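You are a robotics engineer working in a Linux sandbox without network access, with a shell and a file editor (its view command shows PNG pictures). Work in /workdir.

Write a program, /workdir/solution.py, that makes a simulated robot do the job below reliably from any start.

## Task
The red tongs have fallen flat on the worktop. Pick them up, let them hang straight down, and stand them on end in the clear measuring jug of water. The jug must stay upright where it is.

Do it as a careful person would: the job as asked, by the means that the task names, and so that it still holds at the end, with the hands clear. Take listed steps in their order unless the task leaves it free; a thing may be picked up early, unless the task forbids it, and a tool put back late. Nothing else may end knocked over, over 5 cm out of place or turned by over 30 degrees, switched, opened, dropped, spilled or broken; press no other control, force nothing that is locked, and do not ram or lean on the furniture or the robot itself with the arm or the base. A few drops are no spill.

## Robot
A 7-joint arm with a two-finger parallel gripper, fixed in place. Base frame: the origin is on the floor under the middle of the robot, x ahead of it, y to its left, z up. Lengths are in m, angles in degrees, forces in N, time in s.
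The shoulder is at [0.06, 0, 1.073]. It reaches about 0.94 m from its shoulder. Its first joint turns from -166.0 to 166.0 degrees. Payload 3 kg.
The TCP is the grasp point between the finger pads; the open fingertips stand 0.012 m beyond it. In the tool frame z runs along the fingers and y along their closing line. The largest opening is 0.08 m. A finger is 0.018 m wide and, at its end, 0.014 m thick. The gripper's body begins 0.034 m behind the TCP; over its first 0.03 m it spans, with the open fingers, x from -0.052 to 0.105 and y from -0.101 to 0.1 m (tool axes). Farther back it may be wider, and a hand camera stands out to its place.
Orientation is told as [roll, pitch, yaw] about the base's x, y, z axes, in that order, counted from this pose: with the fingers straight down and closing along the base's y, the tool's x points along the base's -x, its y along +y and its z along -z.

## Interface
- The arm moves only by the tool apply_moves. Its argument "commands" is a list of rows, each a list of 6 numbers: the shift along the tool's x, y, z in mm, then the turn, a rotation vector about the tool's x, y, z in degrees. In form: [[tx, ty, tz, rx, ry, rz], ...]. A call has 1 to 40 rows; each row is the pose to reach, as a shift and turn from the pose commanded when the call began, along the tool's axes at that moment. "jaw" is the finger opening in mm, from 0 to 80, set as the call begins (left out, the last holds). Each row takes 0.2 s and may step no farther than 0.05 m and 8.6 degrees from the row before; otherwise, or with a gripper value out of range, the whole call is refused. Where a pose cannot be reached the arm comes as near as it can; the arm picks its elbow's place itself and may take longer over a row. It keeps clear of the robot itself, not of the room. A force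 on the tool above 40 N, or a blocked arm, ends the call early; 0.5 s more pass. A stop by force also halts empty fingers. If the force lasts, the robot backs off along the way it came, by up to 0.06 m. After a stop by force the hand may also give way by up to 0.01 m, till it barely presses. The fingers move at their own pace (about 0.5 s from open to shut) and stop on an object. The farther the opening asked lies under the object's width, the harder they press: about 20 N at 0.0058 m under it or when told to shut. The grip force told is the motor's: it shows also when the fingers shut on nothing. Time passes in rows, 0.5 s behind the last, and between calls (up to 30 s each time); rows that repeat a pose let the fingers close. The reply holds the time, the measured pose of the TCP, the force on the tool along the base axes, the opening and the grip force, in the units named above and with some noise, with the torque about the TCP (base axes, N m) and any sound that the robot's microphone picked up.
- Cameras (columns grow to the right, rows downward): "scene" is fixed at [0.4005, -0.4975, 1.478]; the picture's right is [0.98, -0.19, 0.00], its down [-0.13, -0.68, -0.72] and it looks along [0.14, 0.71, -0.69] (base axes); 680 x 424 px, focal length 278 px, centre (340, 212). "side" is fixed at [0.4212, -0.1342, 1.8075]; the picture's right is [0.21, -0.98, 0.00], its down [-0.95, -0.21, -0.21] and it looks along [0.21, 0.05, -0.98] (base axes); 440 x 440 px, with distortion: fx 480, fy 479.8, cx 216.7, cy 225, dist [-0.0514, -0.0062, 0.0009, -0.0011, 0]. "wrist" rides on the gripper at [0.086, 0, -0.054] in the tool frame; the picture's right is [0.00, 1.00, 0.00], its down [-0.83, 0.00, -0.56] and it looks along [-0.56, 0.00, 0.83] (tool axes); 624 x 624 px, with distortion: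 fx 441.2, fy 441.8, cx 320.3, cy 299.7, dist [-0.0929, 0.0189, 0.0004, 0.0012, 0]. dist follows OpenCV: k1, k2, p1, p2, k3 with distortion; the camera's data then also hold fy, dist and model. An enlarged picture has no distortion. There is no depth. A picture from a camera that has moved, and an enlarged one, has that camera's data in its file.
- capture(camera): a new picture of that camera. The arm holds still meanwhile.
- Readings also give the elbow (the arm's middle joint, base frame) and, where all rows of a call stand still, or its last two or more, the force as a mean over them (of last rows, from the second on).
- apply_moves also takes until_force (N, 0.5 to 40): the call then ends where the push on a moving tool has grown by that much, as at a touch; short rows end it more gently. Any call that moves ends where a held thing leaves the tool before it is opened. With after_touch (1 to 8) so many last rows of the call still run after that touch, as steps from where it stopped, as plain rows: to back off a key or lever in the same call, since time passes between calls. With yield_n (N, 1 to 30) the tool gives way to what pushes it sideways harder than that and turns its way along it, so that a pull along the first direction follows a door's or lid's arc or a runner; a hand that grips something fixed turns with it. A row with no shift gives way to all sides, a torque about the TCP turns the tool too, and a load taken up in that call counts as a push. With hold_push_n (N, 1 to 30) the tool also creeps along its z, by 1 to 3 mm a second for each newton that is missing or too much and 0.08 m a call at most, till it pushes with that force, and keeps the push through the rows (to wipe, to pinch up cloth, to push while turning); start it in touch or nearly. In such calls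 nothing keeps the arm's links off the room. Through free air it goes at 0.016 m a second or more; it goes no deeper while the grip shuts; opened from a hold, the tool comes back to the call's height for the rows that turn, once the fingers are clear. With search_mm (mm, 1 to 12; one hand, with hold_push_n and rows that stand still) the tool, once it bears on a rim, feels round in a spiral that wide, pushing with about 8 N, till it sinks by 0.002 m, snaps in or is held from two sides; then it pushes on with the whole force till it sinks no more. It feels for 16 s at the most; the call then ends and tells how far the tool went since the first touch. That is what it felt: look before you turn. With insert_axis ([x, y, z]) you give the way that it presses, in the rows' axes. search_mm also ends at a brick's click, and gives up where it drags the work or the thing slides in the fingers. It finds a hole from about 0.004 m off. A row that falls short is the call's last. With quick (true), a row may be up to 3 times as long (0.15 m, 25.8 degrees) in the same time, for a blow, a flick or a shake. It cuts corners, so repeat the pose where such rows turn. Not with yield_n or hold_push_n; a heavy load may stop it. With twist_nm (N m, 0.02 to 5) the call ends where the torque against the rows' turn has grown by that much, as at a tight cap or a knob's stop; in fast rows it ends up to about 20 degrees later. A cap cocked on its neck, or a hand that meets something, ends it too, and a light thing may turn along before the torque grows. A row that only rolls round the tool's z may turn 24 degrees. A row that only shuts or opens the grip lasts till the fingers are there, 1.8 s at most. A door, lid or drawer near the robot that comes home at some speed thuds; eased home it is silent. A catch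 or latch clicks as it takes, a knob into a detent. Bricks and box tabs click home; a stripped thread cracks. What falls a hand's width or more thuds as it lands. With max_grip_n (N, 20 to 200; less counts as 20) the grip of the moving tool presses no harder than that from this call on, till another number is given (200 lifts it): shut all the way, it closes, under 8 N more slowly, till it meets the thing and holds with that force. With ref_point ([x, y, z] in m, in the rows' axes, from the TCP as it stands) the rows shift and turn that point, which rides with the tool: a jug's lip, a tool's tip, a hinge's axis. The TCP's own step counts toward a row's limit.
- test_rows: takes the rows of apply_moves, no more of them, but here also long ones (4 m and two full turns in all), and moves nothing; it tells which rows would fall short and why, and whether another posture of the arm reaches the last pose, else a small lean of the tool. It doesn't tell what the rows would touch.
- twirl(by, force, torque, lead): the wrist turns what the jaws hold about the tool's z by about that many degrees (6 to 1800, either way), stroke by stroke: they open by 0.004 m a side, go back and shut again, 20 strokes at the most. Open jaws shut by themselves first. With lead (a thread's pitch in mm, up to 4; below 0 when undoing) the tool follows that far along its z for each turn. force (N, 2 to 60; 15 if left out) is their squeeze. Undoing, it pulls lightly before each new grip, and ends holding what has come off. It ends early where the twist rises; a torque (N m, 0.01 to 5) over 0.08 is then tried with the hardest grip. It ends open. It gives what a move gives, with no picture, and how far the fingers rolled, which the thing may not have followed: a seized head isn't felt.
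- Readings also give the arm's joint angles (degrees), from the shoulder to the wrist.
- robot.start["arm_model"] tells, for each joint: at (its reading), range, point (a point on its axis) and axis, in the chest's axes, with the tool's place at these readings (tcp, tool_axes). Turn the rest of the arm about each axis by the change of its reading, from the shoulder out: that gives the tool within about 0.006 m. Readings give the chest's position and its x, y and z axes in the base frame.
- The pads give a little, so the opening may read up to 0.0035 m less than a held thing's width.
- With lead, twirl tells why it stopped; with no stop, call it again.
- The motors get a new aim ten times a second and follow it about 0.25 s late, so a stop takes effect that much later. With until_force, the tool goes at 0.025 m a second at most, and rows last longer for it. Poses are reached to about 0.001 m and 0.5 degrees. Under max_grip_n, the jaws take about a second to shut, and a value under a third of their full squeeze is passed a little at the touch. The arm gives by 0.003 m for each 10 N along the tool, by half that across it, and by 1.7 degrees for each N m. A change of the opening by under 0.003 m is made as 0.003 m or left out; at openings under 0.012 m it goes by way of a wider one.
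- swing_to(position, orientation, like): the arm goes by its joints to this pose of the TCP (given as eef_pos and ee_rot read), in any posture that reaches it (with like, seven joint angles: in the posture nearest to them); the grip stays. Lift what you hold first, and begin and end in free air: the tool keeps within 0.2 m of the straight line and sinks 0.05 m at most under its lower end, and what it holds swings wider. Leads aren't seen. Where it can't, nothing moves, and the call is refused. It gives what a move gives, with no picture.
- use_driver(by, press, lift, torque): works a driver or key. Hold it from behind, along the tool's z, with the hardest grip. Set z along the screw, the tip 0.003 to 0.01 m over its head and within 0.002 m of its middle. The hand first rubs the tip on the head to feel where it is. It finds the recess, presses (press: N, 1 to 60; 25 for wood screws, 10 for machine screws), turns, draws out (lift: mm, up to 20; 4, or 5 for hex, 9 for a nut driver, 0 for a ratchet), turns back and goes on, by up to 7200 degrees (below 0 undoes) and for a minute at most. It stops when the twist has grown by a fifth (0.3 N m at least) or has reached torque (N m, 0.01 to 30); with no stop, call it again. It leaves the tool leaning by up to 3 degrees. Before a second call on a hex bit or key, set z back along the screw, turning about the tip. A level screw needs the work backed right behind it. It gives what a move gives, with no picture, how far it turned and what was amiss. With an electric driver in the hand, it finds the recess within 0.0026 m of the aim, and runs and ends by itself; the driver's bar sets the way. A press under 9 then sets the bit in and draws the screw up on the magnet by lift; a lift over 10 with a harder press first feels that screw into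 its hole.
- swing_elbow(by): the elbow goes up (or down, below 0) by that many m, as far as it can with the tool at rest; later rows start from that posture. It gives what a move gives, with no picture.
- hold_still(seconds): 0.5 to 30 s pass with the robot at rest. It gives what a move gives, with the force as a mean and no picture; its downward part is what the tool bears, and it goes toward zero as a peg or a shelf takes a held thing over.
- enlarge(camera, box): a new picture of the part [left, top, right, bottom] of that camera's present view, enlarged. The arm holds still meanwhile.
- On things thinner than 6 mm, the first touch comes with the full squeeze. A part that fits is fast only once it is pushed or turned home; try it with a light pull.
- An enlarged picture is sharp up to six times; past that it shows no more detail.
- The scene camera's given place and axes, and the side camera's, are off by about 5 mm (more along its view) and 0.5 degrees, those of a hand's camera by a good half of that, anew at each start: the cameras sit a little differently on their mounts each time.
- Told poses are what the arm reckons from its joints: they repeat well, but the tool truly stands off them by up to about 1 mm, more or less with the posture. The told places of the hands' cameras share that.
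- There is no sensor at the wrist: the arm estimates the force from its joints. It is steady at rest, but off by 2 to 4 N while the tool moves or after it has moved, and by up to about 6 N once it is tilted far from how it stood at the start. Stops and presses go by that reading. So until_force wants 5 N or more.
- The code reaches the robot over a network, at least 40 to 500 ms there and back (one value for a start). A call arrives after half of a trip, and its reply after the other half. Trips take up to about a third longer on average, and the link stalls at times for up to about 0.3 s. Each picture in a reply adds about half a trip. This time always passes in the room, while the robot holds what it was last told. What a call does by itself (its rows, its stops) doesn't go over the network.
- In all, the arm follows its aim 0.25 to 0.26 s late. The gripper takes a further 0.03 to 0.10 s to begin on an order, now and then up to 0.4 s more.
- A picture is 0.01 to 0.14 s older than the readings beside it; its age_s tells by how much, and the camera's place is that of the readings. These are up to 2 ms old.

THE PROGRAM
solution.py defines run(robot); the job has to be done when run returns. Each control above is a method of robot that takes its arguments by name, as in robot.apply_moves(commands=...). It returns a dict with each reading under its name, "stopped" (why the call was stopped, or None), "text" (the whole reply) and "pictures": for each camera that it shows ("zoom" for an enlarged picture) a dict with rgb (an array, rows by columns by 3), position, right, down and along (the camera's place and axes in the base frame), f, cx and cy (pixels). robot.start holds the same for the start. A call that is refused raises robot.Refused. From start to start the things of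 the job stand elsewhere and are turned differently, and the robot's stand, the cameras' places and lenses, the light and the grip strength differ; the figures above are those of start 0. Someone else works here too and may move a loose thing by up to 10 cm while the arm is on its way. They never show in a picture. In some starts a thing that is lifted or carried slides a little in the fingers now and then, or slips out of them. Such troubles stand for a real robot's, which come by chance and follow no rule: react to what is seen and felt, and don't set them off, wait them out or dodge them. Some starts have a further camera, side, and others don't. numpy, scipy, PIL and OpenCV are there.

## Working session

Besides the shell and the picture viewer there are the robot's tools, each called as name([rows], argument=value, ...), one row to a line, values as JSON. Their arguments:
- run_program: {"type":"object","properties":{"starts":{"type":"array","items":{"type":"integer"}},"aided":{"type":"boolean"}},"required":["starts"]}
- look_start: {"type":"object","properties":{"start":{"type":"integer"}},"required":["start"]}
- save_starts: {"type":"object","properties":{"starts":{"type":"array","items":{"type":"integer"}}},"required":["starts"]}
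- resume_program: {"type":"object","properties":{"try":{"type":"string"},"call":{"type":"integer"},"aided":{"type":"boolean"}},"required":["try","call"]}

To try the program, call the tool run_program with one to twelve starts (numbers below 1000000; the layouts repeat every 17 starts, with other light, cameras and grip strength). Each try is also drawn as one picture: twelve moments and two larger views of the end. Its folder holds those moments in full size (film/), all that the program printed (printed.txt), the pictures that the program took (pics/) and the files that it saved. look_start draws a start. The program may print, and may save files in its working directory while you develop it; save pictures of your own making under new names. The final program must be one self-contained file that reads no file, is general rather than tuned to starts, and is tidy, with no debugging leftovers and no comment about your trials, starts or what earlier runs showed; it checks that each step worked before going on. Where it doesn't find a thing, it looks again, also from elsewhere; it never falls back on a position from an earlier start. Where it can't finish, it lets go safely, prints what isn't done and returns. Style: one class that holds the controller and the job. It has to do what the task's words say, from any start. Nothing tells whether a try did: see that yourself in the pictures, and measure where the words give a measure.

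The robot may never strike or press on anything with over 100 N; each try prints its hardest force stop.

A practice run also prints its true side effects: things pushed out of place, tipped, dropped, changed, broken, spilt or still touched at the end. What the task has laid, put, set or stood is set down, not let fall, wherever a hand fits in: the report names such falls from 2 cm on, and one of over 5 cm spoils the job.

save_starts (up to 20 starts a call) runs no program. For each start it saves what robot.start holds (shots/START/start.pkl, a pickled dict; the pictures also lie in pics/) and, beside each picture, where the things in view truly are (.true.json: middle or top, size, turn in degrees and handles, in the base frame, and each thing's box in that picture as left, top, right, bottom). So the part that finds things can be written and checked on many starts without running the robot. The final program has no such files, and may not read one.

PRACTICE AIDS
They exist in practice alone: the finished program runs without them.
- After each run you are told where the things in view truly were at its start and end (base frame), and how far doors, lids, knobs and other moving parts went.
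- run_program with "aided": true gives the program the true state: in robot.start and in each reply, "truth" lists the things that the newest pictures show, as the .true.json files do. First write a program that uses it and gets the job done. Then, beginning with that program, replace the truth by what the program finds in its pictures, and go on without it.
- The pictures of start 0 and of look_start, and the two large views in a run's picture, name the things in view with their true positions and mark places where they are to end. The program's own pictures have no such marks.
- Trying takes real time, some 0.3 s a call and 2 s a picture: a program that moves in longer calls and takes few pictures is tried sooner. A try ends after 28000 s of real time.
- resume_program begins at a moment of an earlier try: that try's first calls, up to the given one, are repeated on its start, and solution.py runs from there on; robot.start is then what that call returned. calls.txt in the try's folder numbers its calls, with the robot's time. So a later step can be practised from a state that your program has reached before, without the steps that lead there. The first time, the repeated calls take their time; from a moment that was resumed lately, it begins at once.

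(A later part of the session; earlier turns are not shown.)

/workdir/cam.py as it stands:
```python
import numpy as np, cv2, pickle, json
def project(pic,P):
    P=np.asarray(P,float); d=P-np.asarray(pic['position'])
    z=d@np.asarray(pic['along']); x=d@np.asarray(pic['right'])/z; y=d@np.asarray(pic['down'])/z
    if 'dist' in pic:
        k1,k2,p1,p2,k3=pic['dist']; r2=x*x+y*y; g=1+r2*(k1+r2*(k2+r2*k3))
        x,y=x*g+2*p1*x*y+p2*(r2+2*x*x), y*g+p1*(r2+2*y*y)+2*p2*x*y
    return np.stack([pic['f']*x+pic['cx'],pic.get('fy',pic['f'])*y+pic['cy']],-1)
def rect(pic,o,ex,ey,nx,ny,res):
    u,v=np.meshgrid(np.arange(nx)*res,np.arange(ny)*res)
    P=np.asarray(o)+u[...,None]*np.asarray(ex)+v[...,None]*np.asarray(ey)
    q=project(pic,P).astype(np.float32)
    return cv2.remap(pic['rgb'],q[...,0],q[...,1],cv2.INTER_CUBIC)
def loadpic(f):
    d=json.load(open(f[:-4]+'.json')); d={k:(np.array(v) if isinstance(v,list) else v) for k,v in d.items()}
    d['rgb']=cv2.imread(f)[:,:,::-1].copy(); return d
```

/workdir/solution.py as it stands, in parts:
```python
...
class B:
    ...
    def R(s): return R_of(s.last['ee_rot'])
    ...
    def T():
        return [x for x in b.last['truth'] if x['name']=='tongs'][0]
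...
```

run_program(starts=[16,17,7,24,33], aided=true)

```text
start 16: the program crashed; ended at 11 s after 7 calls; force stops 0; side effects: none; picture: runs/011_start16/film.png
truly, at the start (base frame, m): tongs middle [0.621, 0.422, 0.915], turned -87.0 degrees; measuring jug middle [0.686, 0.149, 0.972], turned 75.0 degrees
truly, at the end (base frame, m): tongs middle [0.707, 0.422, 0.915], turned -111.0 degrees; sea bream middle [0.962, 0.448, 0.92]; sea bream middle [0.975, 0.54, 0.919]; tomato middle [0.922, 0.329, 0.941]; baking dish middle [0.995, 0.496, 0.931], turned -82.0 degrees; tomato middle [0.958, 0.365, 0.939]; spring onion middle [0.931, 0.317, 0.923], turned -162.0 degrees; spring onion middle [0.935, 0.294, 0.922], turned -159.0 degrees; spring onion middle [0.947, 0.28, 0.922], turned -152.0 degrees; measuring jug middle [0.686, 0.149, 0.972], turned 75.0 degrees; top sea bream middle [1.037, 0.476, 0.928]; teaspoon middle [0.66, 0.95, 0.907], turned -82.0 degrees; red pepper half middle [0.896, 0.215, 0.934], turned -87.0 degrees; yellow pepper half middle [0.957, 0.249, 0.933], turned -162.0 degrees; pastry brush middle [0.74, 0.97, 0.906], turned -75.0 degrees; stock cube middle [0.879, 0.155, 0.923], turned -90.0 degrees
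Traceback (most recent call last):
  File "solution.py", line 67, in run
    path(np.arange(4,top+1,4)); out+=' arc'+st(a0)
    ~~~~^^^^^^^^^^^^^^^^^^^^^^
  File "solution.py", line 64, in path
    b.last=robot.apply_moves(commands=[[float(x) for x in np.r_[Ra.T@(arc(t)-p0)*1000,0,0,0]] for t in ths])
           ~~~~~~~~~~~~~~~~~^^^^^^^^^^^^^^^^^^^^^^^^^^^^^^^^^^^^^^^^^^^^^^^^^^^^^^^^^^^^^^^^^^^^^^^^^^^^^^^^
Refused: row 1 steps farther than a row can; nothing moved

start 17: the program ran to its end; ended at 319 s after 168 calls; force stops 0; side effects: none; picture: runs/011_start17/film.png
truly, at the start (base frame, m): tongs middle [0.751, 0.059, 0.915], turned 71.0 degrees; measuring jug middle [0.632, -0.286, 0.972], turned 5.0 degrees
truly, at the end (base frame, m): tongs middle [0.724, 0.164, 0.915], turned 93.0 degrees; pepper bowl middle [0.937, 0.042, 0.937], turned -90.0 degrees; stock cube middle [0.929, 0.105, 0.923], turned -90.0 degrees; red pepper half middle [0.946, 0.165, 0.934], turned -87.0 degrees; paprika bowl middle [0.996, 0.107, 0.937], turned -90.0 degrees; oil bowl middle [1.017, 0.005, 0.937], turned -90.0 degrees; chopping board middle [0.998, 0.15, 0.909], turned -78.0 degrees; yellow pepper half middle [1.007, 0.199, 0.933], turned -162.0 degrees; spring onion middle [0.997, 0.23, 0.922], turned -152.0 degrees; spring onion middle [0.985, 0.244, 0.922], turned -159.0 degrees; spring onion middle [0.981, 0.267, 0.923], turned -162.0 degrees; tomato middle [0.972, 0.279, 0.941]; salt bowl middle [1.077, 0.077, 0.937], turned -90.0 degrees; green pepper half middle [1.067, 0.155, 0.936], turned -148.0 degrees; measuring jug middle [0.632, -0.286, 0.972], turned 5.0 degrees; peeled onion middle [1.073, 0.219, 0.946], turned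 -90.0 degrees
truly, parts that move: right middle cupboard door turns from 0 (shut) to 108 (open) degrees: 0 at the start, 0 to 0 on the way, 0 at the end
# (0.026, 0.92, 20, 20) [o21.5 F9 tilt0 s26 off4 y10] arc[o22.1 F14 tilt35 s22 off-1 y16] tight[o15.4 F31 tilt35 s21 off-0 y-1]
# (0.016, 0.92, 20, 17) [o19.3 F11 tilt0 s16 off4 y9] arc[o19.5 F11 tilt40 s14 off-4 y10] tight[o15.8 F32 tilt40 s14 off-4 y1]
# (0.016, 0.924, 0, 17) [o19.6 F13 tilt0 s17 off9 y12] arc[o19.2 F12 tilt60 s11 off-3 y11] tight[o15.9 F32 tilt60 s12 off-2 y1]
# (0.012, 0.919, 0, 15.5) [o18.6 F14 tilt0 s12 off5 y10] arc[o18.4 F14 tilt59 s6 off-7 y11] tight[o16.1 F31 tilt59 s6 off-8 y2]
# (0.012, 0.92, 20, 15.5) [o18.6 F16 tilt0 s12 off4 y8] arc[o18.3 F15 tilt40 s10 off-4 y8] tight[o15.9 F32 tilt40 s10 off-4 y1]
# (0.026, 0.919, 0, 20) [o22.1 F9 tilt0 s26 off5 y12] arc[o21.7 F8 tilt49 s20 off-6 y11] tight[o15.4 F32 tilt51 s20 off-5 y-0]
# (0.012, 0.924, 0, 15.5) [o18.4 F14 tilt0 s11 off10 y10] arc[o18.6 F14 tilt60 s7 off-3 y11] tight[o16.1 F32 tilt60 s7 off-2 y3]
# (0.035, 0.919, 0, 22) [o23.8 F7 tilt0 s35 off4 y12] arc[o23.6 F6 tilt38 s30 off-3 y11] tight[o14.9 F29 tilt38 s30 off-3 y-2]
# (0.035, 0.924, 0, 22) [o23.8 F6 tilt0 s35 off9 y12] arc[o23.7 F6 tilt43 s29 off-0 y12] tight[o14.9 F29 tilt43 s29 off0 y-2]
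# (0.02, 0.92, 20, 18.5) [o20.6 F10 tilt0 s19 off5 y11] arc[o20.4 F9 tilt40 s17 off-4 y10] tight[o15.8 F32 tilt40 s17 off-4 y0]
# (0.016, 0.919, 0, 17) [o19.9 F14 tilt0 s16 off4 y12] arc[o19.3 F12 tilt59 s10 off-8 y10] tight[o15.9 F32 tilt59 s10 off-9 y1]
# (0.02, 0.919, 0, 18.5) [o20.4 F12 tilt0 s19 off5 y11] arc[o19.9 F10 tilt58 s14 off-6 y9] tight[o15.8 F32 tilt59 s14 off-8 y0]

start 7: the program ran to its end; ended at 276 s after 168 calls; force stops 2, the hardest at 40 N; side effects: none; picture: runs/011_start7/film.png
truly, at the start (base frame, m): tongs middle [0.725, 0.27, 0.915], turned -89.0 degrees
truly, at the end (base frame, m): tongs middle [0.773, 0.271, 0.915], turned -61.0 degrees; tomato middle [1.022, 0.279, 0.941]; spring onion middle [1.031, 0.267, 0.923], turned -162.0 degrees; spring onion middle [1.035, 0.244, 0.922], turned -159.0 degrees; red pepper half middle [0.996, 0.165, 0.934], turned -87.0 degrees; tomato middle [1.058, 0.315, 0.939]; sea bream middle [1.062, 0.398, 0.92]; spring onion middle [1.047, 0.23, 0.922], turned -152.0 degrees; stock cube middle [0.979, 0.105, 0.923], turned -90.0 degrees; yellow pepper half middle [1.057, 0.199, 0.933], turned -162.0 degrees; sea bream middle [1.075, 0.49, 0.919]; chopping board middle [1.048, 0.15, 0.909], turned -78.0 degrees; baking dish middle [1.095, 0.446, 0.931], turned -82.0 degrees; pepper bowl middle [0.987, 0.042, 0.937], turned -90.0 degrees; paprika bowl middle [1.046, 0.107, 0.937], turned -90.0 degrees; peeled onion middle [1.123, 0.219, 0.946], turned -90.0 degrees
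truly, parts that move: left middle cupboard door turns from 0 (shut) to 108 (open) degrees: 0 at the start, 0 to 0 on the way, 0 at the end
# (0.02, 0.924, 0, 18.5) [o21.1 F10 tilt0 s20 off9 y12] arc[o20.8 F9 tilt61 s14 off-5 y13] tight[o15.8 F34 tilt60 s14 off-3 y0]
# (0.012, 0.92, 20, 15.5) [o18.9 F16 tilt0 s11 off6 y10] arc[o18.6 F14 tilt40 s9 off-4 y10] tight[o15.8 F34 tilt41 s10 off-4 y2]
# (0.035, 0.924, 0, 22) [o23.9 F6 tilt0 s35 off9 y13] arc[o23.9 F6 tilt45 s28 off-0 y13] tight[o14.9 F31 tilt45 s29 off-0 y-1]
# (0.016, 0.919, 0, 17) [o20.1 F13 tilt0 s16 off4 y12] arc[o19.8 F11 tilt59 s9 off-8 y12] tight[o15.8 F34 tilt59 s9 off-8 y0]
# (0.012, 0.924, 0, 15.5) [o19.5 F16 tilt0 s12 off9 y10] arc[o18.6 F14 tilt61 s8 off-3 y11] tight[o16.1 F33 tilt61 s8 off-4 y2]
# (0.012, 0.919, 0, 15.5) [o19.5 F14 tilt0 s13 off4 y11] arc[o18.9 F13 tilt60 s7 off-10 y12] tight[o15.8 F34 tilt60 s7 off-9 y2]
# (0.02, 0.92, 20, 18.5) [o20.8 F10 tilt0 s20 off5 y11] arc[o20.8 F9 tilt40 s18 off-5 y12] tight[o15.5 F34 tilt40 s17 off-5 y0]
# (0.026, 0.92, 20, 20) [o22.0 F7 tilt0 s27 off4 y12] arc[o22.0 F7 tilt29 s23 off-3 y12] tight[o14.9 F34 tilt31 s23 off-2 y-2]
# (0.026, 0.924, 0, 20) [o22.3 F8 tilt0 s26 off9 y13] arc[o22.3 F8 tilt59 s20 off-5 y14] tight[o15.5 F32 tilt58 s20 off-3 y-1]
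# (0.016, 0.924, 0, 17) [o19.8 F11 tilt0 s16 off8 y10] arc[o19.8 F11 tilt61 s11 off-4 y12] tight[o15.8 F34 tilt62 s11 off-6 y1]
# (0.02, 0.919, 0, 18.5) [o21.1 F11 tilt0 s20 off4 y11] arc[o20.5 F9 tilt59 s14 off-8 y11] tight[o15.5 F34 tilt59 s15 off-8 y0]
# (0.026, 0.919, 0, 20) [o22.3 F8 tilt0 s26 off4 y12] arc[o22.0 F8 tilt53 s19 off-8 y12] tight[o15.5 F32 tilt54 s19 off-7 y-1]

start 24: the program ran to its end; ended at 24 s after 14 calls; force stops 0; side effects: none; picture: runs/011_start24/film.png
truly, at the start (base frame, m): tongs middle [0.725, 0.27, 0.915], turned -89.0 degrees; measuring jug top [0.755, -0.276, 0.904], turned -124.0 degrees; measuring jug middle [0.747, -0.288, 0.972], turned -124.0 degrees
truly, at the end (base frame, m): tongs middle [0.714, 0.367, 0.908], turned -28.0 degrees
truly, parts that move: left middle cupboard door turns from 0 (shut) to 108 (open) degrees: 0 at the start, 0 to 0 on the way, 0 at the end
# (0.02, 0.92, 20, 18.5) [o20.5 F10 tilt2 s20 off3 y8] arc[o20.3 F9 tilt39 s17 off2 y9] tight[o15.3 F35 tilt39 s18 off1 y-1]
lost

start 33: the program ran to its end; ended at 318 s after 163 calls; force stops 1, the hardest at 46 N; side effects: none; picture: runs/011_start33/film.png
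truly, at the start (base frame, m): tongs middle [0.621, 0.422, 0.915], turned -87.0 degrees; measuring jug middle [0.686, 0.149, 0.972], turned 75.0 degrees
truly, at the end (base frame, m): tongs middle [0.667, 0.348, 0.915], turned -86.0 degrees; measuring jug top [0.688, 0.134, 0.904], turned 63.0 degrees; tomato middle [0.922, 0.329, 0.941]; measuring jug middle [0.695, 0.147, 0.972], turned 63.0 degrees; spring onion middle [0.931, 0.317, 0.923], turned -162.0 degrees; sea bream middle [0.962, 0.448, 0.92]; tomato middle [0.958, 0.365, 0.939]; spring onion middle [0.935, 0.294, 0.922], turned -159.0 degrees; spring onion middle [0.947, 0.28, 0.922], turned -152.0 degrees; red pepper half middle [0.896, 0.215, 0.934], turned -87.0 degrees; sea bream middle [0.975, 0.54, 0.919]; baking dish middle [0.995, 0.496, 0.931], turned -82.0 degrees; yellow pepper half middle [0.957, 0.249, 0.933], turned -162.0 degrees; stock cube middle [0.879, 0.156, 0.923], turned -90.0 degrees; chopping board middle [0.948, 0.2, 0.909], turned -78.0 degrees; top sea bream middle [1.037, 0.476, 0.928]
# (0.026, 0.919, 0, 20) [o22.2 F8 tilt0 s25 off4 y11] arc[o22.0 F8 tilt53 s18 off-8 y11] tight[o15.2 F38 tilt53 s18 off-5 y-2]
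# (0.016, 0.919, 0, 17) [o20.2 F12 tilt0 s16 off5 y11] arc[o19.9 F10 tilt59 s9 off-9 y10] tight[o15.7 F39 tilt59 s9 off-8 y-0]
# (0.026, 0.924, 0, 20) [o21.7 F9 tilt0 s25 off8 y10] arc[o21.6 F8 tilt57 s18 off-5 y12] tight[o15.1 F39 tilt56 s19 off-3 y-3]
# (0.012, 0.924, 0, 15.5) [o18.8 F14 tilt0 s12 off8 y10] arc[o18.7 F13 tilt61 s6 off-4 y11] tight[o15.9 F39 tilt61 s6 off-4 y1]
# (0.026, 0.92, 20, 20) [o20.0 F0 tilt0 s24 off33 y16] arc[o20.0 F0 tilt0 s67 off143 y14]
# (0.016, 0.924, 0, 17) [o20.4 F14 tilt0 s16 off9 y12] arc[o19.9 F11 tilt60 s9 off-4 y11] tight[o15.7 F39 tilt60 s10 off-4 y0]
# (0.012, 0.92, 20, 15.5) [o18.8 F14 tilt0 s13 off5 y9] arc[o18.6 F14 tilt40 s10 off-3 y8] tight[o15.7 F39 tilt40 s9 off-3 y-0]
# (0.016, 0.92, 20, 17) [o19.7 F11 tilt0 s16 off4 y10] arc[o19.6 F11 tilt40 s13 off-4 y9] tight[o15.6 F39 tilt41 s13 off-6 y-1]
# (0.02, 0.92, 20, 18.5) [o20.7 F9 tilt0 s20 off4 y9] arc[o20.9 F10 tilt39 s16 off-4 y11] tight[o15.4 F39 tilt40 s15 off-5 y-1]
# (0.012, 0.919, 0, 15.5) [o19.2 F15 tilt0 s13 off3 y11] arc[o18.9 F13 tilt59 s6 off-9 y10] tight[o15.8 F39 tilt59 s6 off-8 y0]
# (0.02, 0.924, 0, 18.5) [o21.5 F12 tilt0 s19 off9 y12] arc[o20.8 F9 tilt59 s13 off-2 y13] tight[o15.7 F39 tilt59 s13 off-3 y-0]
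# (0.035, 0.919, 0, 22) [o23.4 F7 tilt0 s35 off4 y10] arc[o23.4 F7 tilt52 s29 off7 y11] tight[o14.9 F36 tilt53 s30 off7 y-2]
```

View /workdir/runs/010_start16/film.png

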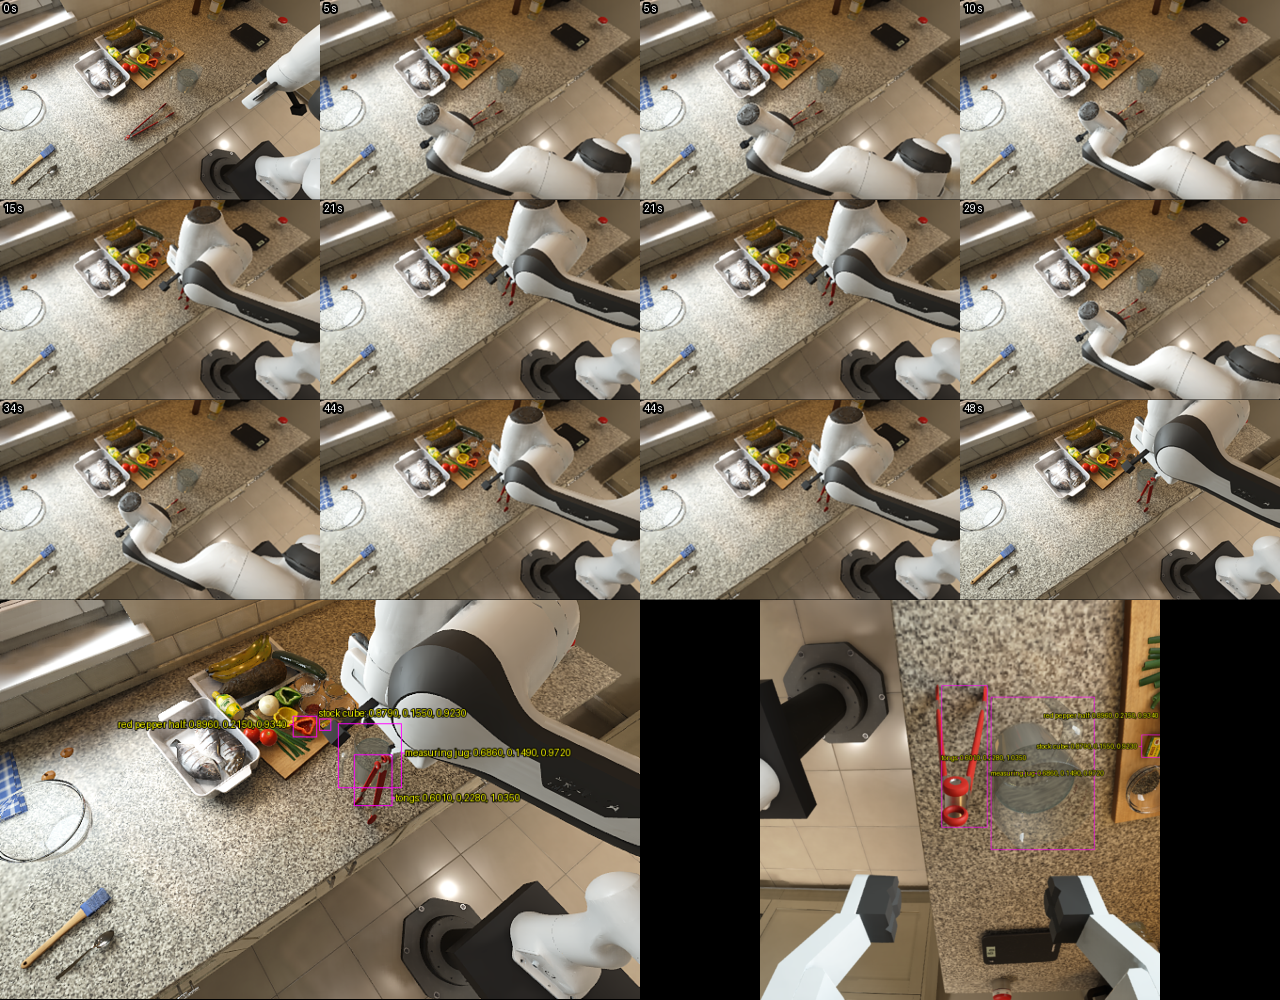

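```bash
cd /workdir; cat > lib2.py <<'E'
import numpy as np, cv2, pickle
from scipy.spatial.transform import Rotation as Rot
R0=np.diag([-1.,1.,-1.]); UP=np.array([0,0,1.])
def R_of(e): return Rot.from_euler('xyz',e,degrees=True).as_matrix()@R0
def eul(R): return Rot.from_matrix(R@R0).as_euler('xyz',degrees=True)
def hand(yaw,pitch=0): return Rot.from_euler('yz',[pitch,yaw],degrees=True).as_matrix()@R0
def unit(a): return np.array([np.cos(np.radians(a)),np.sin(np.radians(a)),0])
class B:
    def __init__(s,robot):
        s.r=robot; s.last=robot.start; s.sync(); s.n=0; s.truth={}; s.note(robot.start)
    def note(s,r):
        for t in r.get('truth') or []:
            if 'centre' in t: s.truth[t['name']]=t
    def sync(s): s.p=np.array(s.last['eef_pos']); s.R=R_of(s.last['ee_rot'])
    def path(s,way,step=0.04,astep=7,hold=0,**kw):
        poses=[]; p,R=s.p,s.R
        for q,Q in way:
            w=Rot.from_matrix(R.T@Q).as_rotvec(); n=int(max(1,np.ceil(np.linalg.norm(q-p)/step),np.ceil(np.degrees(np.linalg.norm(w))/astep)))
            poses+=[(p+(q-p)*k/n,R@Rot.from_rotvec(w*k/n).as_matrix()) for k in range(1,n+1)]; p,R=np.array(q),Q
        poses+=poses[-1:]*hold
        for i in range(0,len(poses),20):
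            c=poses[i:i+20]
            rows=[[float(x) for x in np.r_[s.R.T@(q-s.p)*1000,Rot.from_matrix(s.R.T@Q).as_rotvec(degrees=True)]] for q,Q in c]
            s.last=s.r.apply_moves(commands=rows,**kw); s.note(s.last); s.p,s.R=c[-1]
            e=np.linalg.norm(s.p-s.last['eef_pos'])
            if s.last['stopped'] or e>0.008:
                print('STOP',s.last['stopped'],round(e,4),s.last['joint angles'],[l for l in s.last['text'].split('\n') if ':' not in l or 'row' in l]); s.sync(); return False
        return True
    def go(s,p,R=None,**kw): return s.path([(np.array(p,float),s.R if R is None else R)],**kw)
    def swing(s,p,R,**kw):
        s.last=s.r.swing_to(position=[float(x) for x in p],orientation=[float(x) for x in eul(R)],**kw); s.note(s.last); s.p,s.R=np.array(p),R
    def cap(s,cam,tag):
        r=s.r.capture(camera=cam); s.note(r); pic=dict(r['pictures'][cam])
        pickle.dump(dict(pic=pic,p=s.last['eef_pos'],R=R_of(s.last['ee_rot']),opening=s.last['opening'],truth=dict(s.truth),tag=tag),open(f'c{s.n:03d}_{tag}.pkl','wb')); s.n+=1
        return pic
    def tongs(s):
        t=s.truth['tongs']; d=unit(t['yaw']); l=np.cross(UP,d)
        return np.array(t['centre'])-0.127*d-0.0145*l*(1 if t['tilt']<90 else -1),d,t['yaw']
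E
cat > body.py <<'E'
def run(robot):
    b=B(robot); S=np.array([0.06,0,0])
    c=np.array(b.truth['tongs']['centre'])-S; az=np.degrees(np.arctan2(c[1],c[0]))
    cam=robot.start['pictures']['scene']['position']
    print(robot.test_rows(commands=[[float(x) for x in np.r_[b.R.T@(cam-[0,0,0.2]-b.p)*1000,0,0,0]]])['text'])
    b.go(b.p*[1,1,0]+[0,0,1.28])
    for k,a in enumerate(np.round(az/22)*22+np.array([22,0,-22,-44,-66])):
        a=min(a,100)
        p=S+0.62*unit(a)+[0,0,1.28]; R=hand(a+180,34)
        if k==0: b.swing(p,R,like=[float(a),0,0,90,0,50,-180])
        b.go(p,R,hold=2)
        b.cap('wrist','survey')
        if k in(0,4): print(b.last['clock'],b.last['joint angles'],b.last['stopped'],b.last['contact_force'])
E
cat lib2.py body.py > solution.py
```

```text
(no output)
```

run_program(starts=[1,4,12], aided=true)

```text
start 1: the program ran to its end; ended at 19 s after 13 calls; force stops 0; side effects: none; picture: runs/012_start1/film.png
truly, at the start (base frame, m): tongs middle [0.158, 0.72, 0.915], turned -45.0 degrees; measuring jug middle [0.624, 0.483, 0.972], turned 26.0 degrees; kitchen scale middle [0.679, 0.226, 0.909], turned -41.0 degrees
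truly, at the end (base frame, m): tongs middle [0.158, 0.72, 0.915], turned -45.0 degrees; lid middle [0.849, 0.481, 1.167], turned -25.0 degrees; kitchen scale middle [0.679, 0.226, 0.909], turned -41.0 degrees; kitchen scale tare button middle [0.664, 0.125, 0.919], slid to -0.0 (shut 0.0, open 0.002); air fryer temperature dial middle [0.985, 0.313, 1.13], turned to 0.0 degrees (shut 0.0, open 270.0); measuring jug middle [0.624, 0.483, 0.972], turned 26.0 degrees; sunflower oil bottle middle [0.849, 0.481, 1.036], turned -25.0 degrees; air fryer timer dial middle [1.049, 0.25, 1.13], turned to 0.0 degrees (shut 0.0, open 270.0); dial middle [0.834, 0.014, 0.948], turned to 0.0 degrees (shut 0.0, open 355.0)
truly, parts that move: kitchen scale tare button slides from 0 (shut) to 2 (open) mm: -0 at the start, -0 to -0 on the way, -0 at the end; air fryer temperature dial turns from 0 (shut) to 270 (open) degrees: 0 at the start, 0 to 0 on the way, 0 at the end; air fryer timer dial turns from 0 (shut) to 270 (open) degrees: 0 at the start, 0 to 0 on the way, 0 at the end; dial turns from 0 (shut) to 355 (open) degrees: 0 at the start, 0 to 0 on the way, 0 at the end
every row is in reach
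9.2 [92.4, -8.0, 7.2, 109.4, 1.3, 44.4, -180.7] None [2.2, -0.8, -1.6]
19.0 [57.2, -9.4, -32.7, 109.1, -8.0, 44.9, -174.8] None [0.4, -2.0, 1.9]

start 4: the program ran to its end; ended at 17 s after 13 calls; force stops 0; side effects: none; picture: runs/012_start4/film.png
truly, at the start (base frame, m): tongs middle [0.686, 0.157, 0.915], turned -146.0 degrees
truly, at the end (base frame, m): tongs middle [0.686, 0.157, 0.915], turned -146.0 degrees; kitchen scale tare button middle [0.708, -0.531, 0.919], slid to -0.0 (shut 0.0, open 0.002)
truly, parts that move: kitchen scale tare button slides from 0 (shut) to 2 (open) mm: -0 at the start, -0 to -0 on the way, -0 at the end
every row is in reach
7.6 [56.7, -8.0, -11.9, 109.2, -2.6, 44.6, -178.3] None [-0.3, -0.3, 1.9]
16.9 [15.7, -14.1, -54.1, 108.6, -17.8, 46.4, -168.6] None [1.0, 0.6, -0.2]

start 12: the program ran to its end; ended at 19 s after 13 calls; force stops 0; side effects: none; picture: runs/012_start12/film.png
truly, at the start (base frame, m): tongs middle [0.663, 0.109, 0.915], turned 117.0 degrees; measuring jug middle [0.802, -0.211, 0.972], turned -141.0 degrees
truly, at the end (base frame, m): tongs middle [0.663, 0.109, 0.915], turned 117.0 degrees
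truly, parts that move: kitchen scale tare button slides from 0 (shut) to 2 (open) mm: -0 at the start, -0 to -0 on the way, -0 at the end
every row is in reach
7.9 [30.6, -8.0, -8.0, 109.4, -1.9, 44.4, -178.6] None [1.8, 1.6, -1.5]
18.7 [-9.7, -13.0, -51.4, 108.8, -16.1, 46.0, -169.6] None [-0.5, 1.6, 0.7]
```

```bash
cd /workdir; sed -i '/test_rows/d; /if k in(0,4)/d' body.py; cat lib2.py body.py > solution.py; cat > mosaic.py <<'E'
import sys,glob,pickle,numpy as np,cv2
from cam import *
def load(d,tag='survey'): return [pickle.load(open(f,'rb')) for f in sorted(glob.glob(f'{d}/c*_{tag}.pkl'))]
if __name__=='__main__':
    ims=[]
    for d in sys.argv[1:]:
        ims.append(np.hstack([cv2.resize(c['pic']['rgb'][:,:,::-1],(380,380),interpolation=cv2.INTER_AREA) for c in load(d)]))
    cv2.imwrite('v/a.png',np.vstack(ims))
E
python3 mosaic.py runs/012_start*
```

```text
(no output)
```

View /workdir/v/a.png

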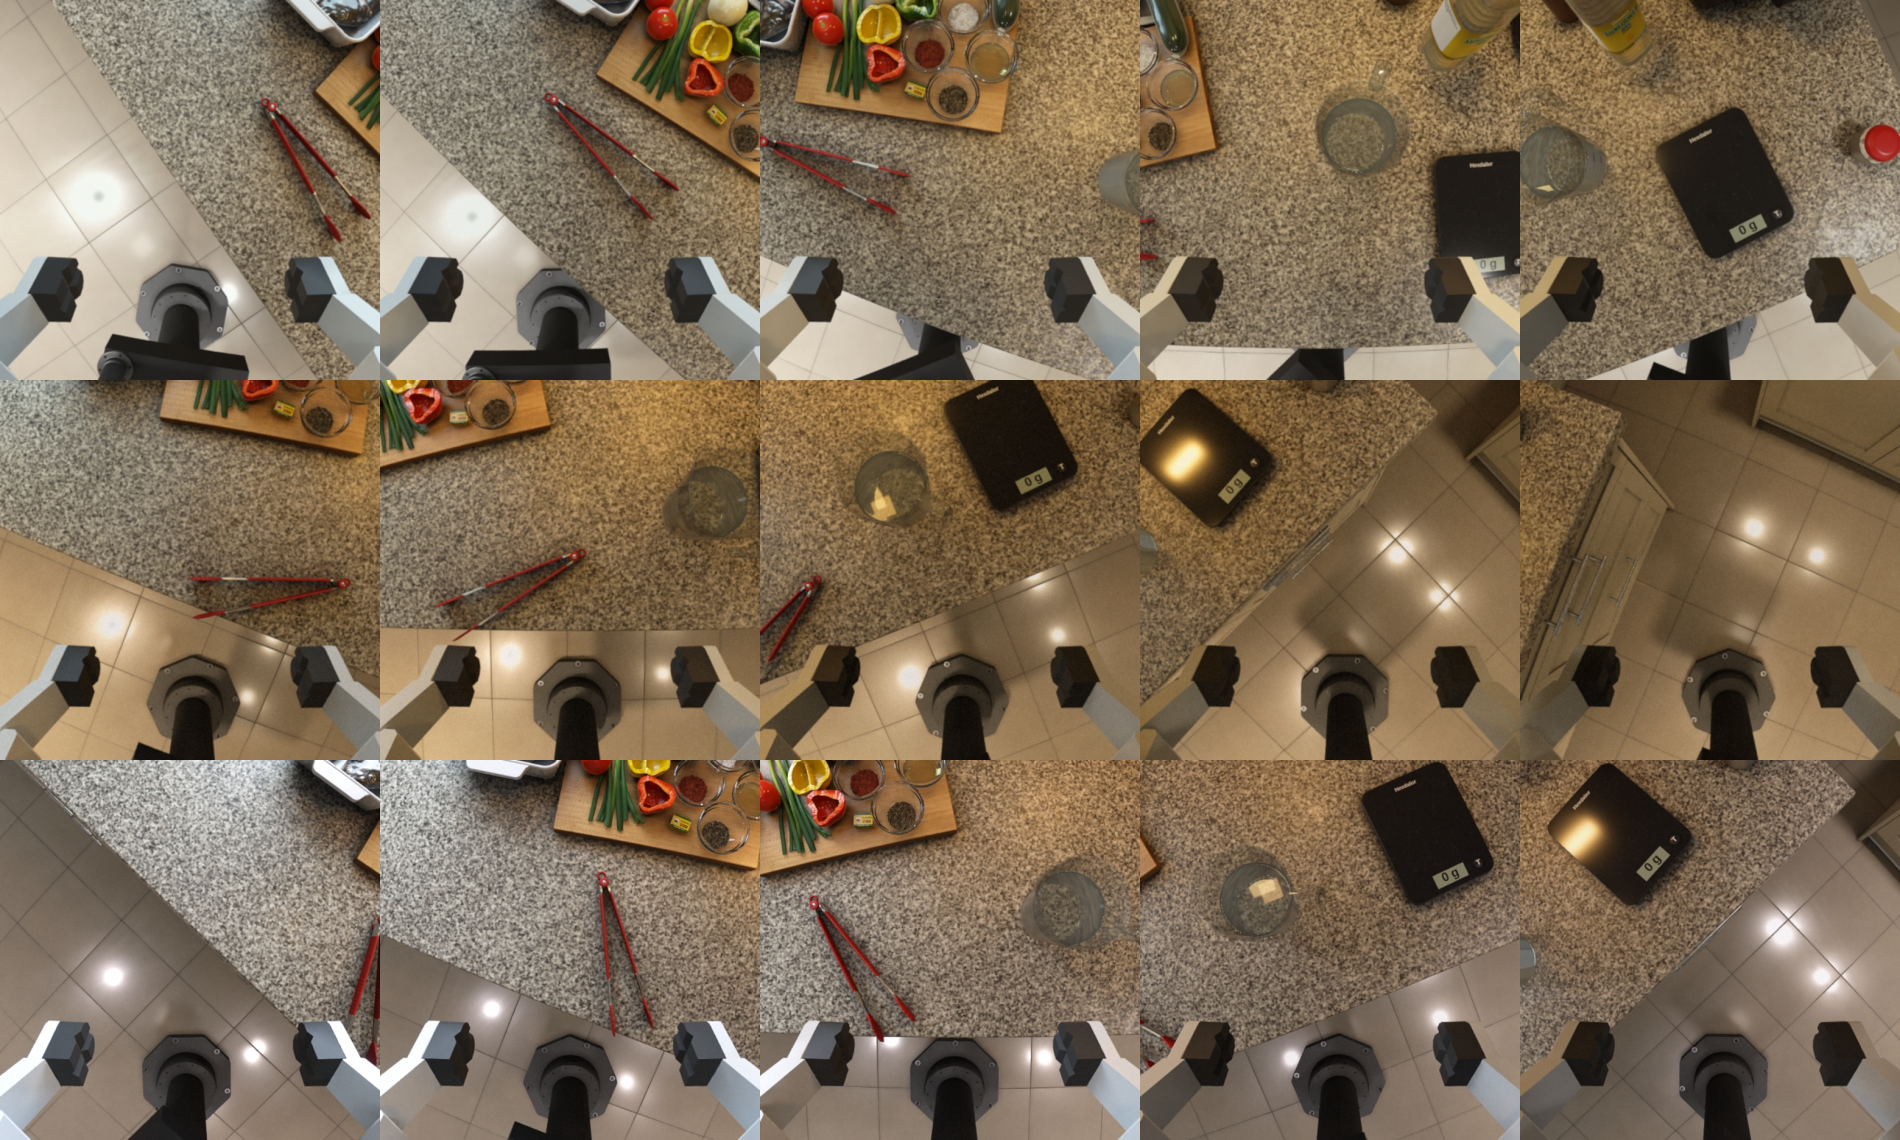

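run_program(starts=[0,2,3,5,6,7,8,9,10,11,13,14], aided=true)

```text
start 0: the program ran to its end; ended at 17 s after 12 calls; force stops 0; side effects: none; picture: runs/013_start0/film.png
truly, at the start (base frame, m): tongs middle [0.751, 0.059, 0.915], turned 71.0 degrees; measuring jug middle [0.632, -0.286, 0.972], turned 5.0 degrees
truly, at the end (base frame, m): tongs middle [0.751, 0.059, 0.915], turned 71.0 degrees
truly, parts that move: kitchen scale tare button slides from 0 (shut) to 2 (open) mm: -0 at the start, -0 to -0 on the way, -0 at the end

start 2: the program ran to its end; ended at 17 s after 12 calls; force stops 0; side effects: none; picture: runs/013_start2/film.png
truly, at the start (base frame, m): tongs middle [0.642, 0.253, 0.915], turned -45.0 degrees; measuring jug middle [0.685, -0.151, 0.972], turned 154.0 degrees
truly, at the end (base frame, m): tongs middle [0.642, 0.253, 0.915], turned -45.0 degrees; kitchen scale tare button middle [0.708, -0.481, 0.919], slid to -0.0 (shut 0.0, open 0.002)
truly, parts that move: kitchen scale tare button slides from 0 (shut) to 2 (open) mm: -0 at the start, -0 to -0 on the way, -0 at the end

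start 3: the program ran to its end; ended at 19 s after 12 calls; force stops 0; side effects: none; picture: runs/013_start3/film.png
truly, at the start (base frame, m): tongs middle [0.757, 0.138, 0.915], turned 91.0 degrees
truly, at the end (base frame, m): tongs middle [0.757, 0.138, 0.915], turned 91.0 degrees; kitchen scale tare button middle [0.708, -0.481, 0.919], slid to -0.0 (shut 0.0, open 0.002)
truly, parts that move: kitchen scale tare button slides from 0 (shut) to 2 (open) mm: -0 at the start, -0 to -0 on the way, -0 at the end

start 5: the program ran to its end; ended at 17 s after 12 calls; force stops 0; side effects: none; picture: runs/013_start5/film.png
truly, at the start (base frame, m): tongs middle [0.023, 0.67, 0.915], turned -33.0 degrees; kitchen scale tare button middle [0.593, 0.196, 0.919], slid to -0.0 (shut 0.0, open 0.002); kitchen scale middle [0.608, 0.297, 0.909], turned -41.0 degrees; dial middle [0.764, 0.085, 0.948], turned to 0.0 degrees (shut 0.0, open 355.0); kitchen timer middle [0.764, 0.085, 0.917], turned -45.0 degrees; measuring jug middle [0.493, 0.547, 0.972], turned 175.0 degrees; top pan unit pan drawer middle [0.601, 0.313, 0.77], slid to 0.0 (shut 0.0, open 0.475)
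truly, at the end (base frame, m): tongs middle [0.023, 0.67, 0.915], turned -33.0 degrees; air fryer temperature dial middle [0.914, 0.384, 1.13], turned to 0.0 degrees (shut 0.0, open 270.0); kitchen scale tare button middle [0.593, 0.196, 0.919], slid to -0.0 (shut 0.0, open 0.002); lid middle [0.778, 0.552, 1.167], turned -25.0 degrees; kitchen scale middle [0.608, 0.297, 0.909], turned -41.0 degrees; air fryer timer dial middle [0.978, 0.32, 1.13], turned to 0.0 degrees (shut 0.0, open 270.0); dial middle [0.764, 0.085, 0.948], turned to 0.0 degrees (shut 0.0, open 355.0); kitchen timer middle [0.764, 0.085, 0.917], turned -45.0 degrees; sunflower oil bottle middle [0.778, 0.552, 1.036], turned -25.0 degrees
truly, parts that move: kitchen scale tare button slides from 0 (shut) to 2 (open) mm: -0 at the start, -0 to -0 on the way, -0 at the end; dial turns from 0 (shut) to 355 (open) degrees: 0 at the start, 0 to 0 on the way, 0 at the end; top pan unit pan drawer slides from 0 (shut) to 475 (open) mm: 0 at the start, 0 to 0 on the way, 0 at the end; air fryer temperature dial turns from 0 (shut) to 270 (open) degrees: 0 at the start, 0 to 0 on the way, 0 at the end; air fryer timer dial turns from 0 (shut) to 270 (open) degrees: 0 at the start, 0 to 0 on the way, 0 at the end

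start 6: the program ran to its end; ended at 17 s after 12 calls; force stops 0; side effects: none; picture: runs/013_start6/film.png
truly, at the start (base frame, m): tongs middle [0.726, 0.074, 0.915], turned -156.0 degrees; measuring jug middle [0.731, -0.24, 0.972], turned -162.0 degrees
truly, at the end (base frame, m): tongs middle [0.726, 0.074, 0.915], turned -156.0 degrees

start 7: the program ran to its end; ended at 18 s after 12 calls; force stops 0; side effects: none; picture: runs/013_start7/film.png
truly, at the start (base frame, m): tongs middle [0.725, 0.27, 0.915], turned -89.0 degrees
truly, at the end (base frame, m): tongs middle [0.725, 0.27, 0.915], turned -89.0 degrees; measuring jug middle [0.747, -0.288, 0.972], turned -124.0 degrees

start 8: the program ran to its end; ended at 22 s after 12 calls; force stops 0; side effects: none; picture: runs/013_start8/film.png
truly, at the start (base frame, m): tongs middle [0.717, 0.23, 0.915], turned -177.0 degrees
truly, at the end (base frame, m): tongs middle [0.717, 0.23, 0.915], turned -177.0 degrees

start 9: the program ran to its end; ended at 18 s after 12 calls; force stops 0; side effects: none; picture: runs/013_start9/film.png
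truly, at the start (base frame, m): tongs middle [0.796, 0.29, 0.915], turned -75.0 degrees; measuring jug middle [0.776, -0.133, 0.972], turned -80.0 degrees
truly, at the end (base frame, m): tongs middle [0.796, 0.29, 0.915], turned -75.0 degrees; kitchen scale tare button middle [0.758, -0.481, 0.919], slid to -0.0 (shut 0.0, open 0.002)
truly, parts that move: kitchen scale tare button slides from 0 (shut) to 2 (open) mm: -0 at the start, -0 to -0 on the way, -0 at the end

start 10: the program ran to its end; ended at 18 s after 12 calls; force stops 0; side effects: none; picture: runs/013_start10/film.png
truly, at the start (base frame, m): tongs middle [0.269, 0.476, 0.915], turned -80.0 degrees; measuring jug middle [0.593, 0.45, 0.972], turned -127.0 degrees; kitchen scale middle [0.679, 0.156, 0.909], turned -41.0 degrees; pepper bowl middle [0.385, 0.657, 0.937], turned -45.0 degrees; kitchen scale tare button middle [0.664, 0.055, 0.919], slid to -0.0 (shut 0.0, open 0.002)
truly, at the end (base frame, m): tongs middle [0.269, 0.476, 0.915], turned -80.0 degrees; kitchen scale tare button middle [0.664, 0.055, 0.919], slid to -0.0 (shut 0.0, open 0.002); dial middle [0.834, -0.056, 0.948], turned to 0.0 degrees (shut 0.0, open 355.0); kitchen timer middle [0.834, -0.056, 0.917], turned -45.0 degrees; kitchen scale middle [0.679, 0.156, 0.909], turned -41.0 degrees
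truly, parts that move: kitchen scale tare button slides from 0 (shut) to 2 (open) mm: -0 at the start, -0 to -0 on the way, -0 at the end; dial turns from 0 (shut) to 355 (open) degrees: 0 at the start, 0 to 0 on the way, 0 at the end

start 11: the program ran to its end; ended at 17 s after 12 calls; force stops 0; side effects: none; picture: runs/013_start11/film.png
truly, at the start (base frame, m): tongs middle [0.665, 0.122, 0.915], turned 135.0 degrees; measuring jug middle [0.62, -0.183, 0.972], turned 42.0 degrees
truly, at the end (base frame, m): tongs middle [0.665, 0.122, 0.915], turned 135.0 degrees; kitchen scale tare button middle [0.658, -0.481, 0.919], slid to -0.0 (shut 0.0, open 0.002); measuring jug middle [0.62, -0.183, 0.972], turned 42.0 degrees; kitchen scale middle [0.74, -0.42, 0.909], turned -86.0 degrees
truly, parts that move: kitchen scale tare button slides from 0 (shut) to 2 (open) mm: -0 at the start, -0 to -0 on the way, -0 at the end

start 13: the program ran to its end; ended at 22 s after 12 calls; force stops 0; side effects: none; picture: runs/013_start13/film.png
truly, at the start (base frame, m): tongs middle [0.635, 0.29, 0.913], turned -46.0 degrees; measuring jug middle [0.652, -0.216, 0.972], turned 103.0 degrees
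truly, at the end (base frame, m): tongs middle [0.635, 0.29, 0.913], turned -46.0 degrees; measuring jug middle [0.652, -0.216, 0.972], turned 103.0 degrees; kitchen scale tare button middle [0.708, -0.481, 0.919], slid to -0.0 (shut 0.0, open 0.002)
truly, parts that move: kitchen scale tare button slides from 0 (shut) to 2 (open) mm: -0 at the start, -0 to -0 on the way, -0 at the end

start 14: the program ran to its end; ended at 18 s after 12 calls; force stops 0; side effects: none; picture: runs/013_start14/film.png
truly, at the start (base frame, m): tongs middle [0.789, 0.249, 0.915], turned -62.0 degrees
truly, at the end (base frame, m): tongs middle [0.789, 0.249, 0.915], turned -62.0 degrees
```

run_program(starts=[15,16], aided=true)

```text
start 15: the program ran to its end; ended at 17 s after 12 calls; force stops 0; side effects: none; picture: runs/014_start15/film.png
truly, at the start (base frame, m): tongs middle [0.704, 0.28, 0.915], turned -86.0 degrees; measuring jug middle [0.653, -0.275, 0.972], turned -15.0 degrees; pepper bowl middle [0.887, 0.042, 0.937], turned -90.0 degrees; stock cube middle [0.879, 0.106, 0.923], turned -90.0 degrees
truly, at the end (base frame, m): tongs middle [0.704, 0.28, 0.915], turned -86.0 degrees; measuring jug middle [0.653, -0.275, 0.972], turned -15.0 degrees; kitchen scale tare button middle [0.658, -0.581, 0.919], slid to -0.0 (shut 0.0, open 0.002); kitchen scale middle [0.74, -0.52, 0.909], turned -86.0 degrees
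truly, parts that move: kitchen scale tare button slides from 0 (shut) to 2 (open) mm: -0 at the start, -0 to -0 on the way, -0 at the end

start 16: the program ran to its end; ended at 20 s after 12 calls; force stops 0; side effects: none; picture: runs/014_start16/film.png
truly, at the start (base frame, m): tongs middle [0.621, 0.422, 0.915], turned -87.0 degrees; measuring jug middle [0.686, 0.149, 0.972], turned 75.0 degrees
truly, at the end (base frame, m): tongs middle [0.621, 0.422, 0.915], turned -87.0 degrees
```

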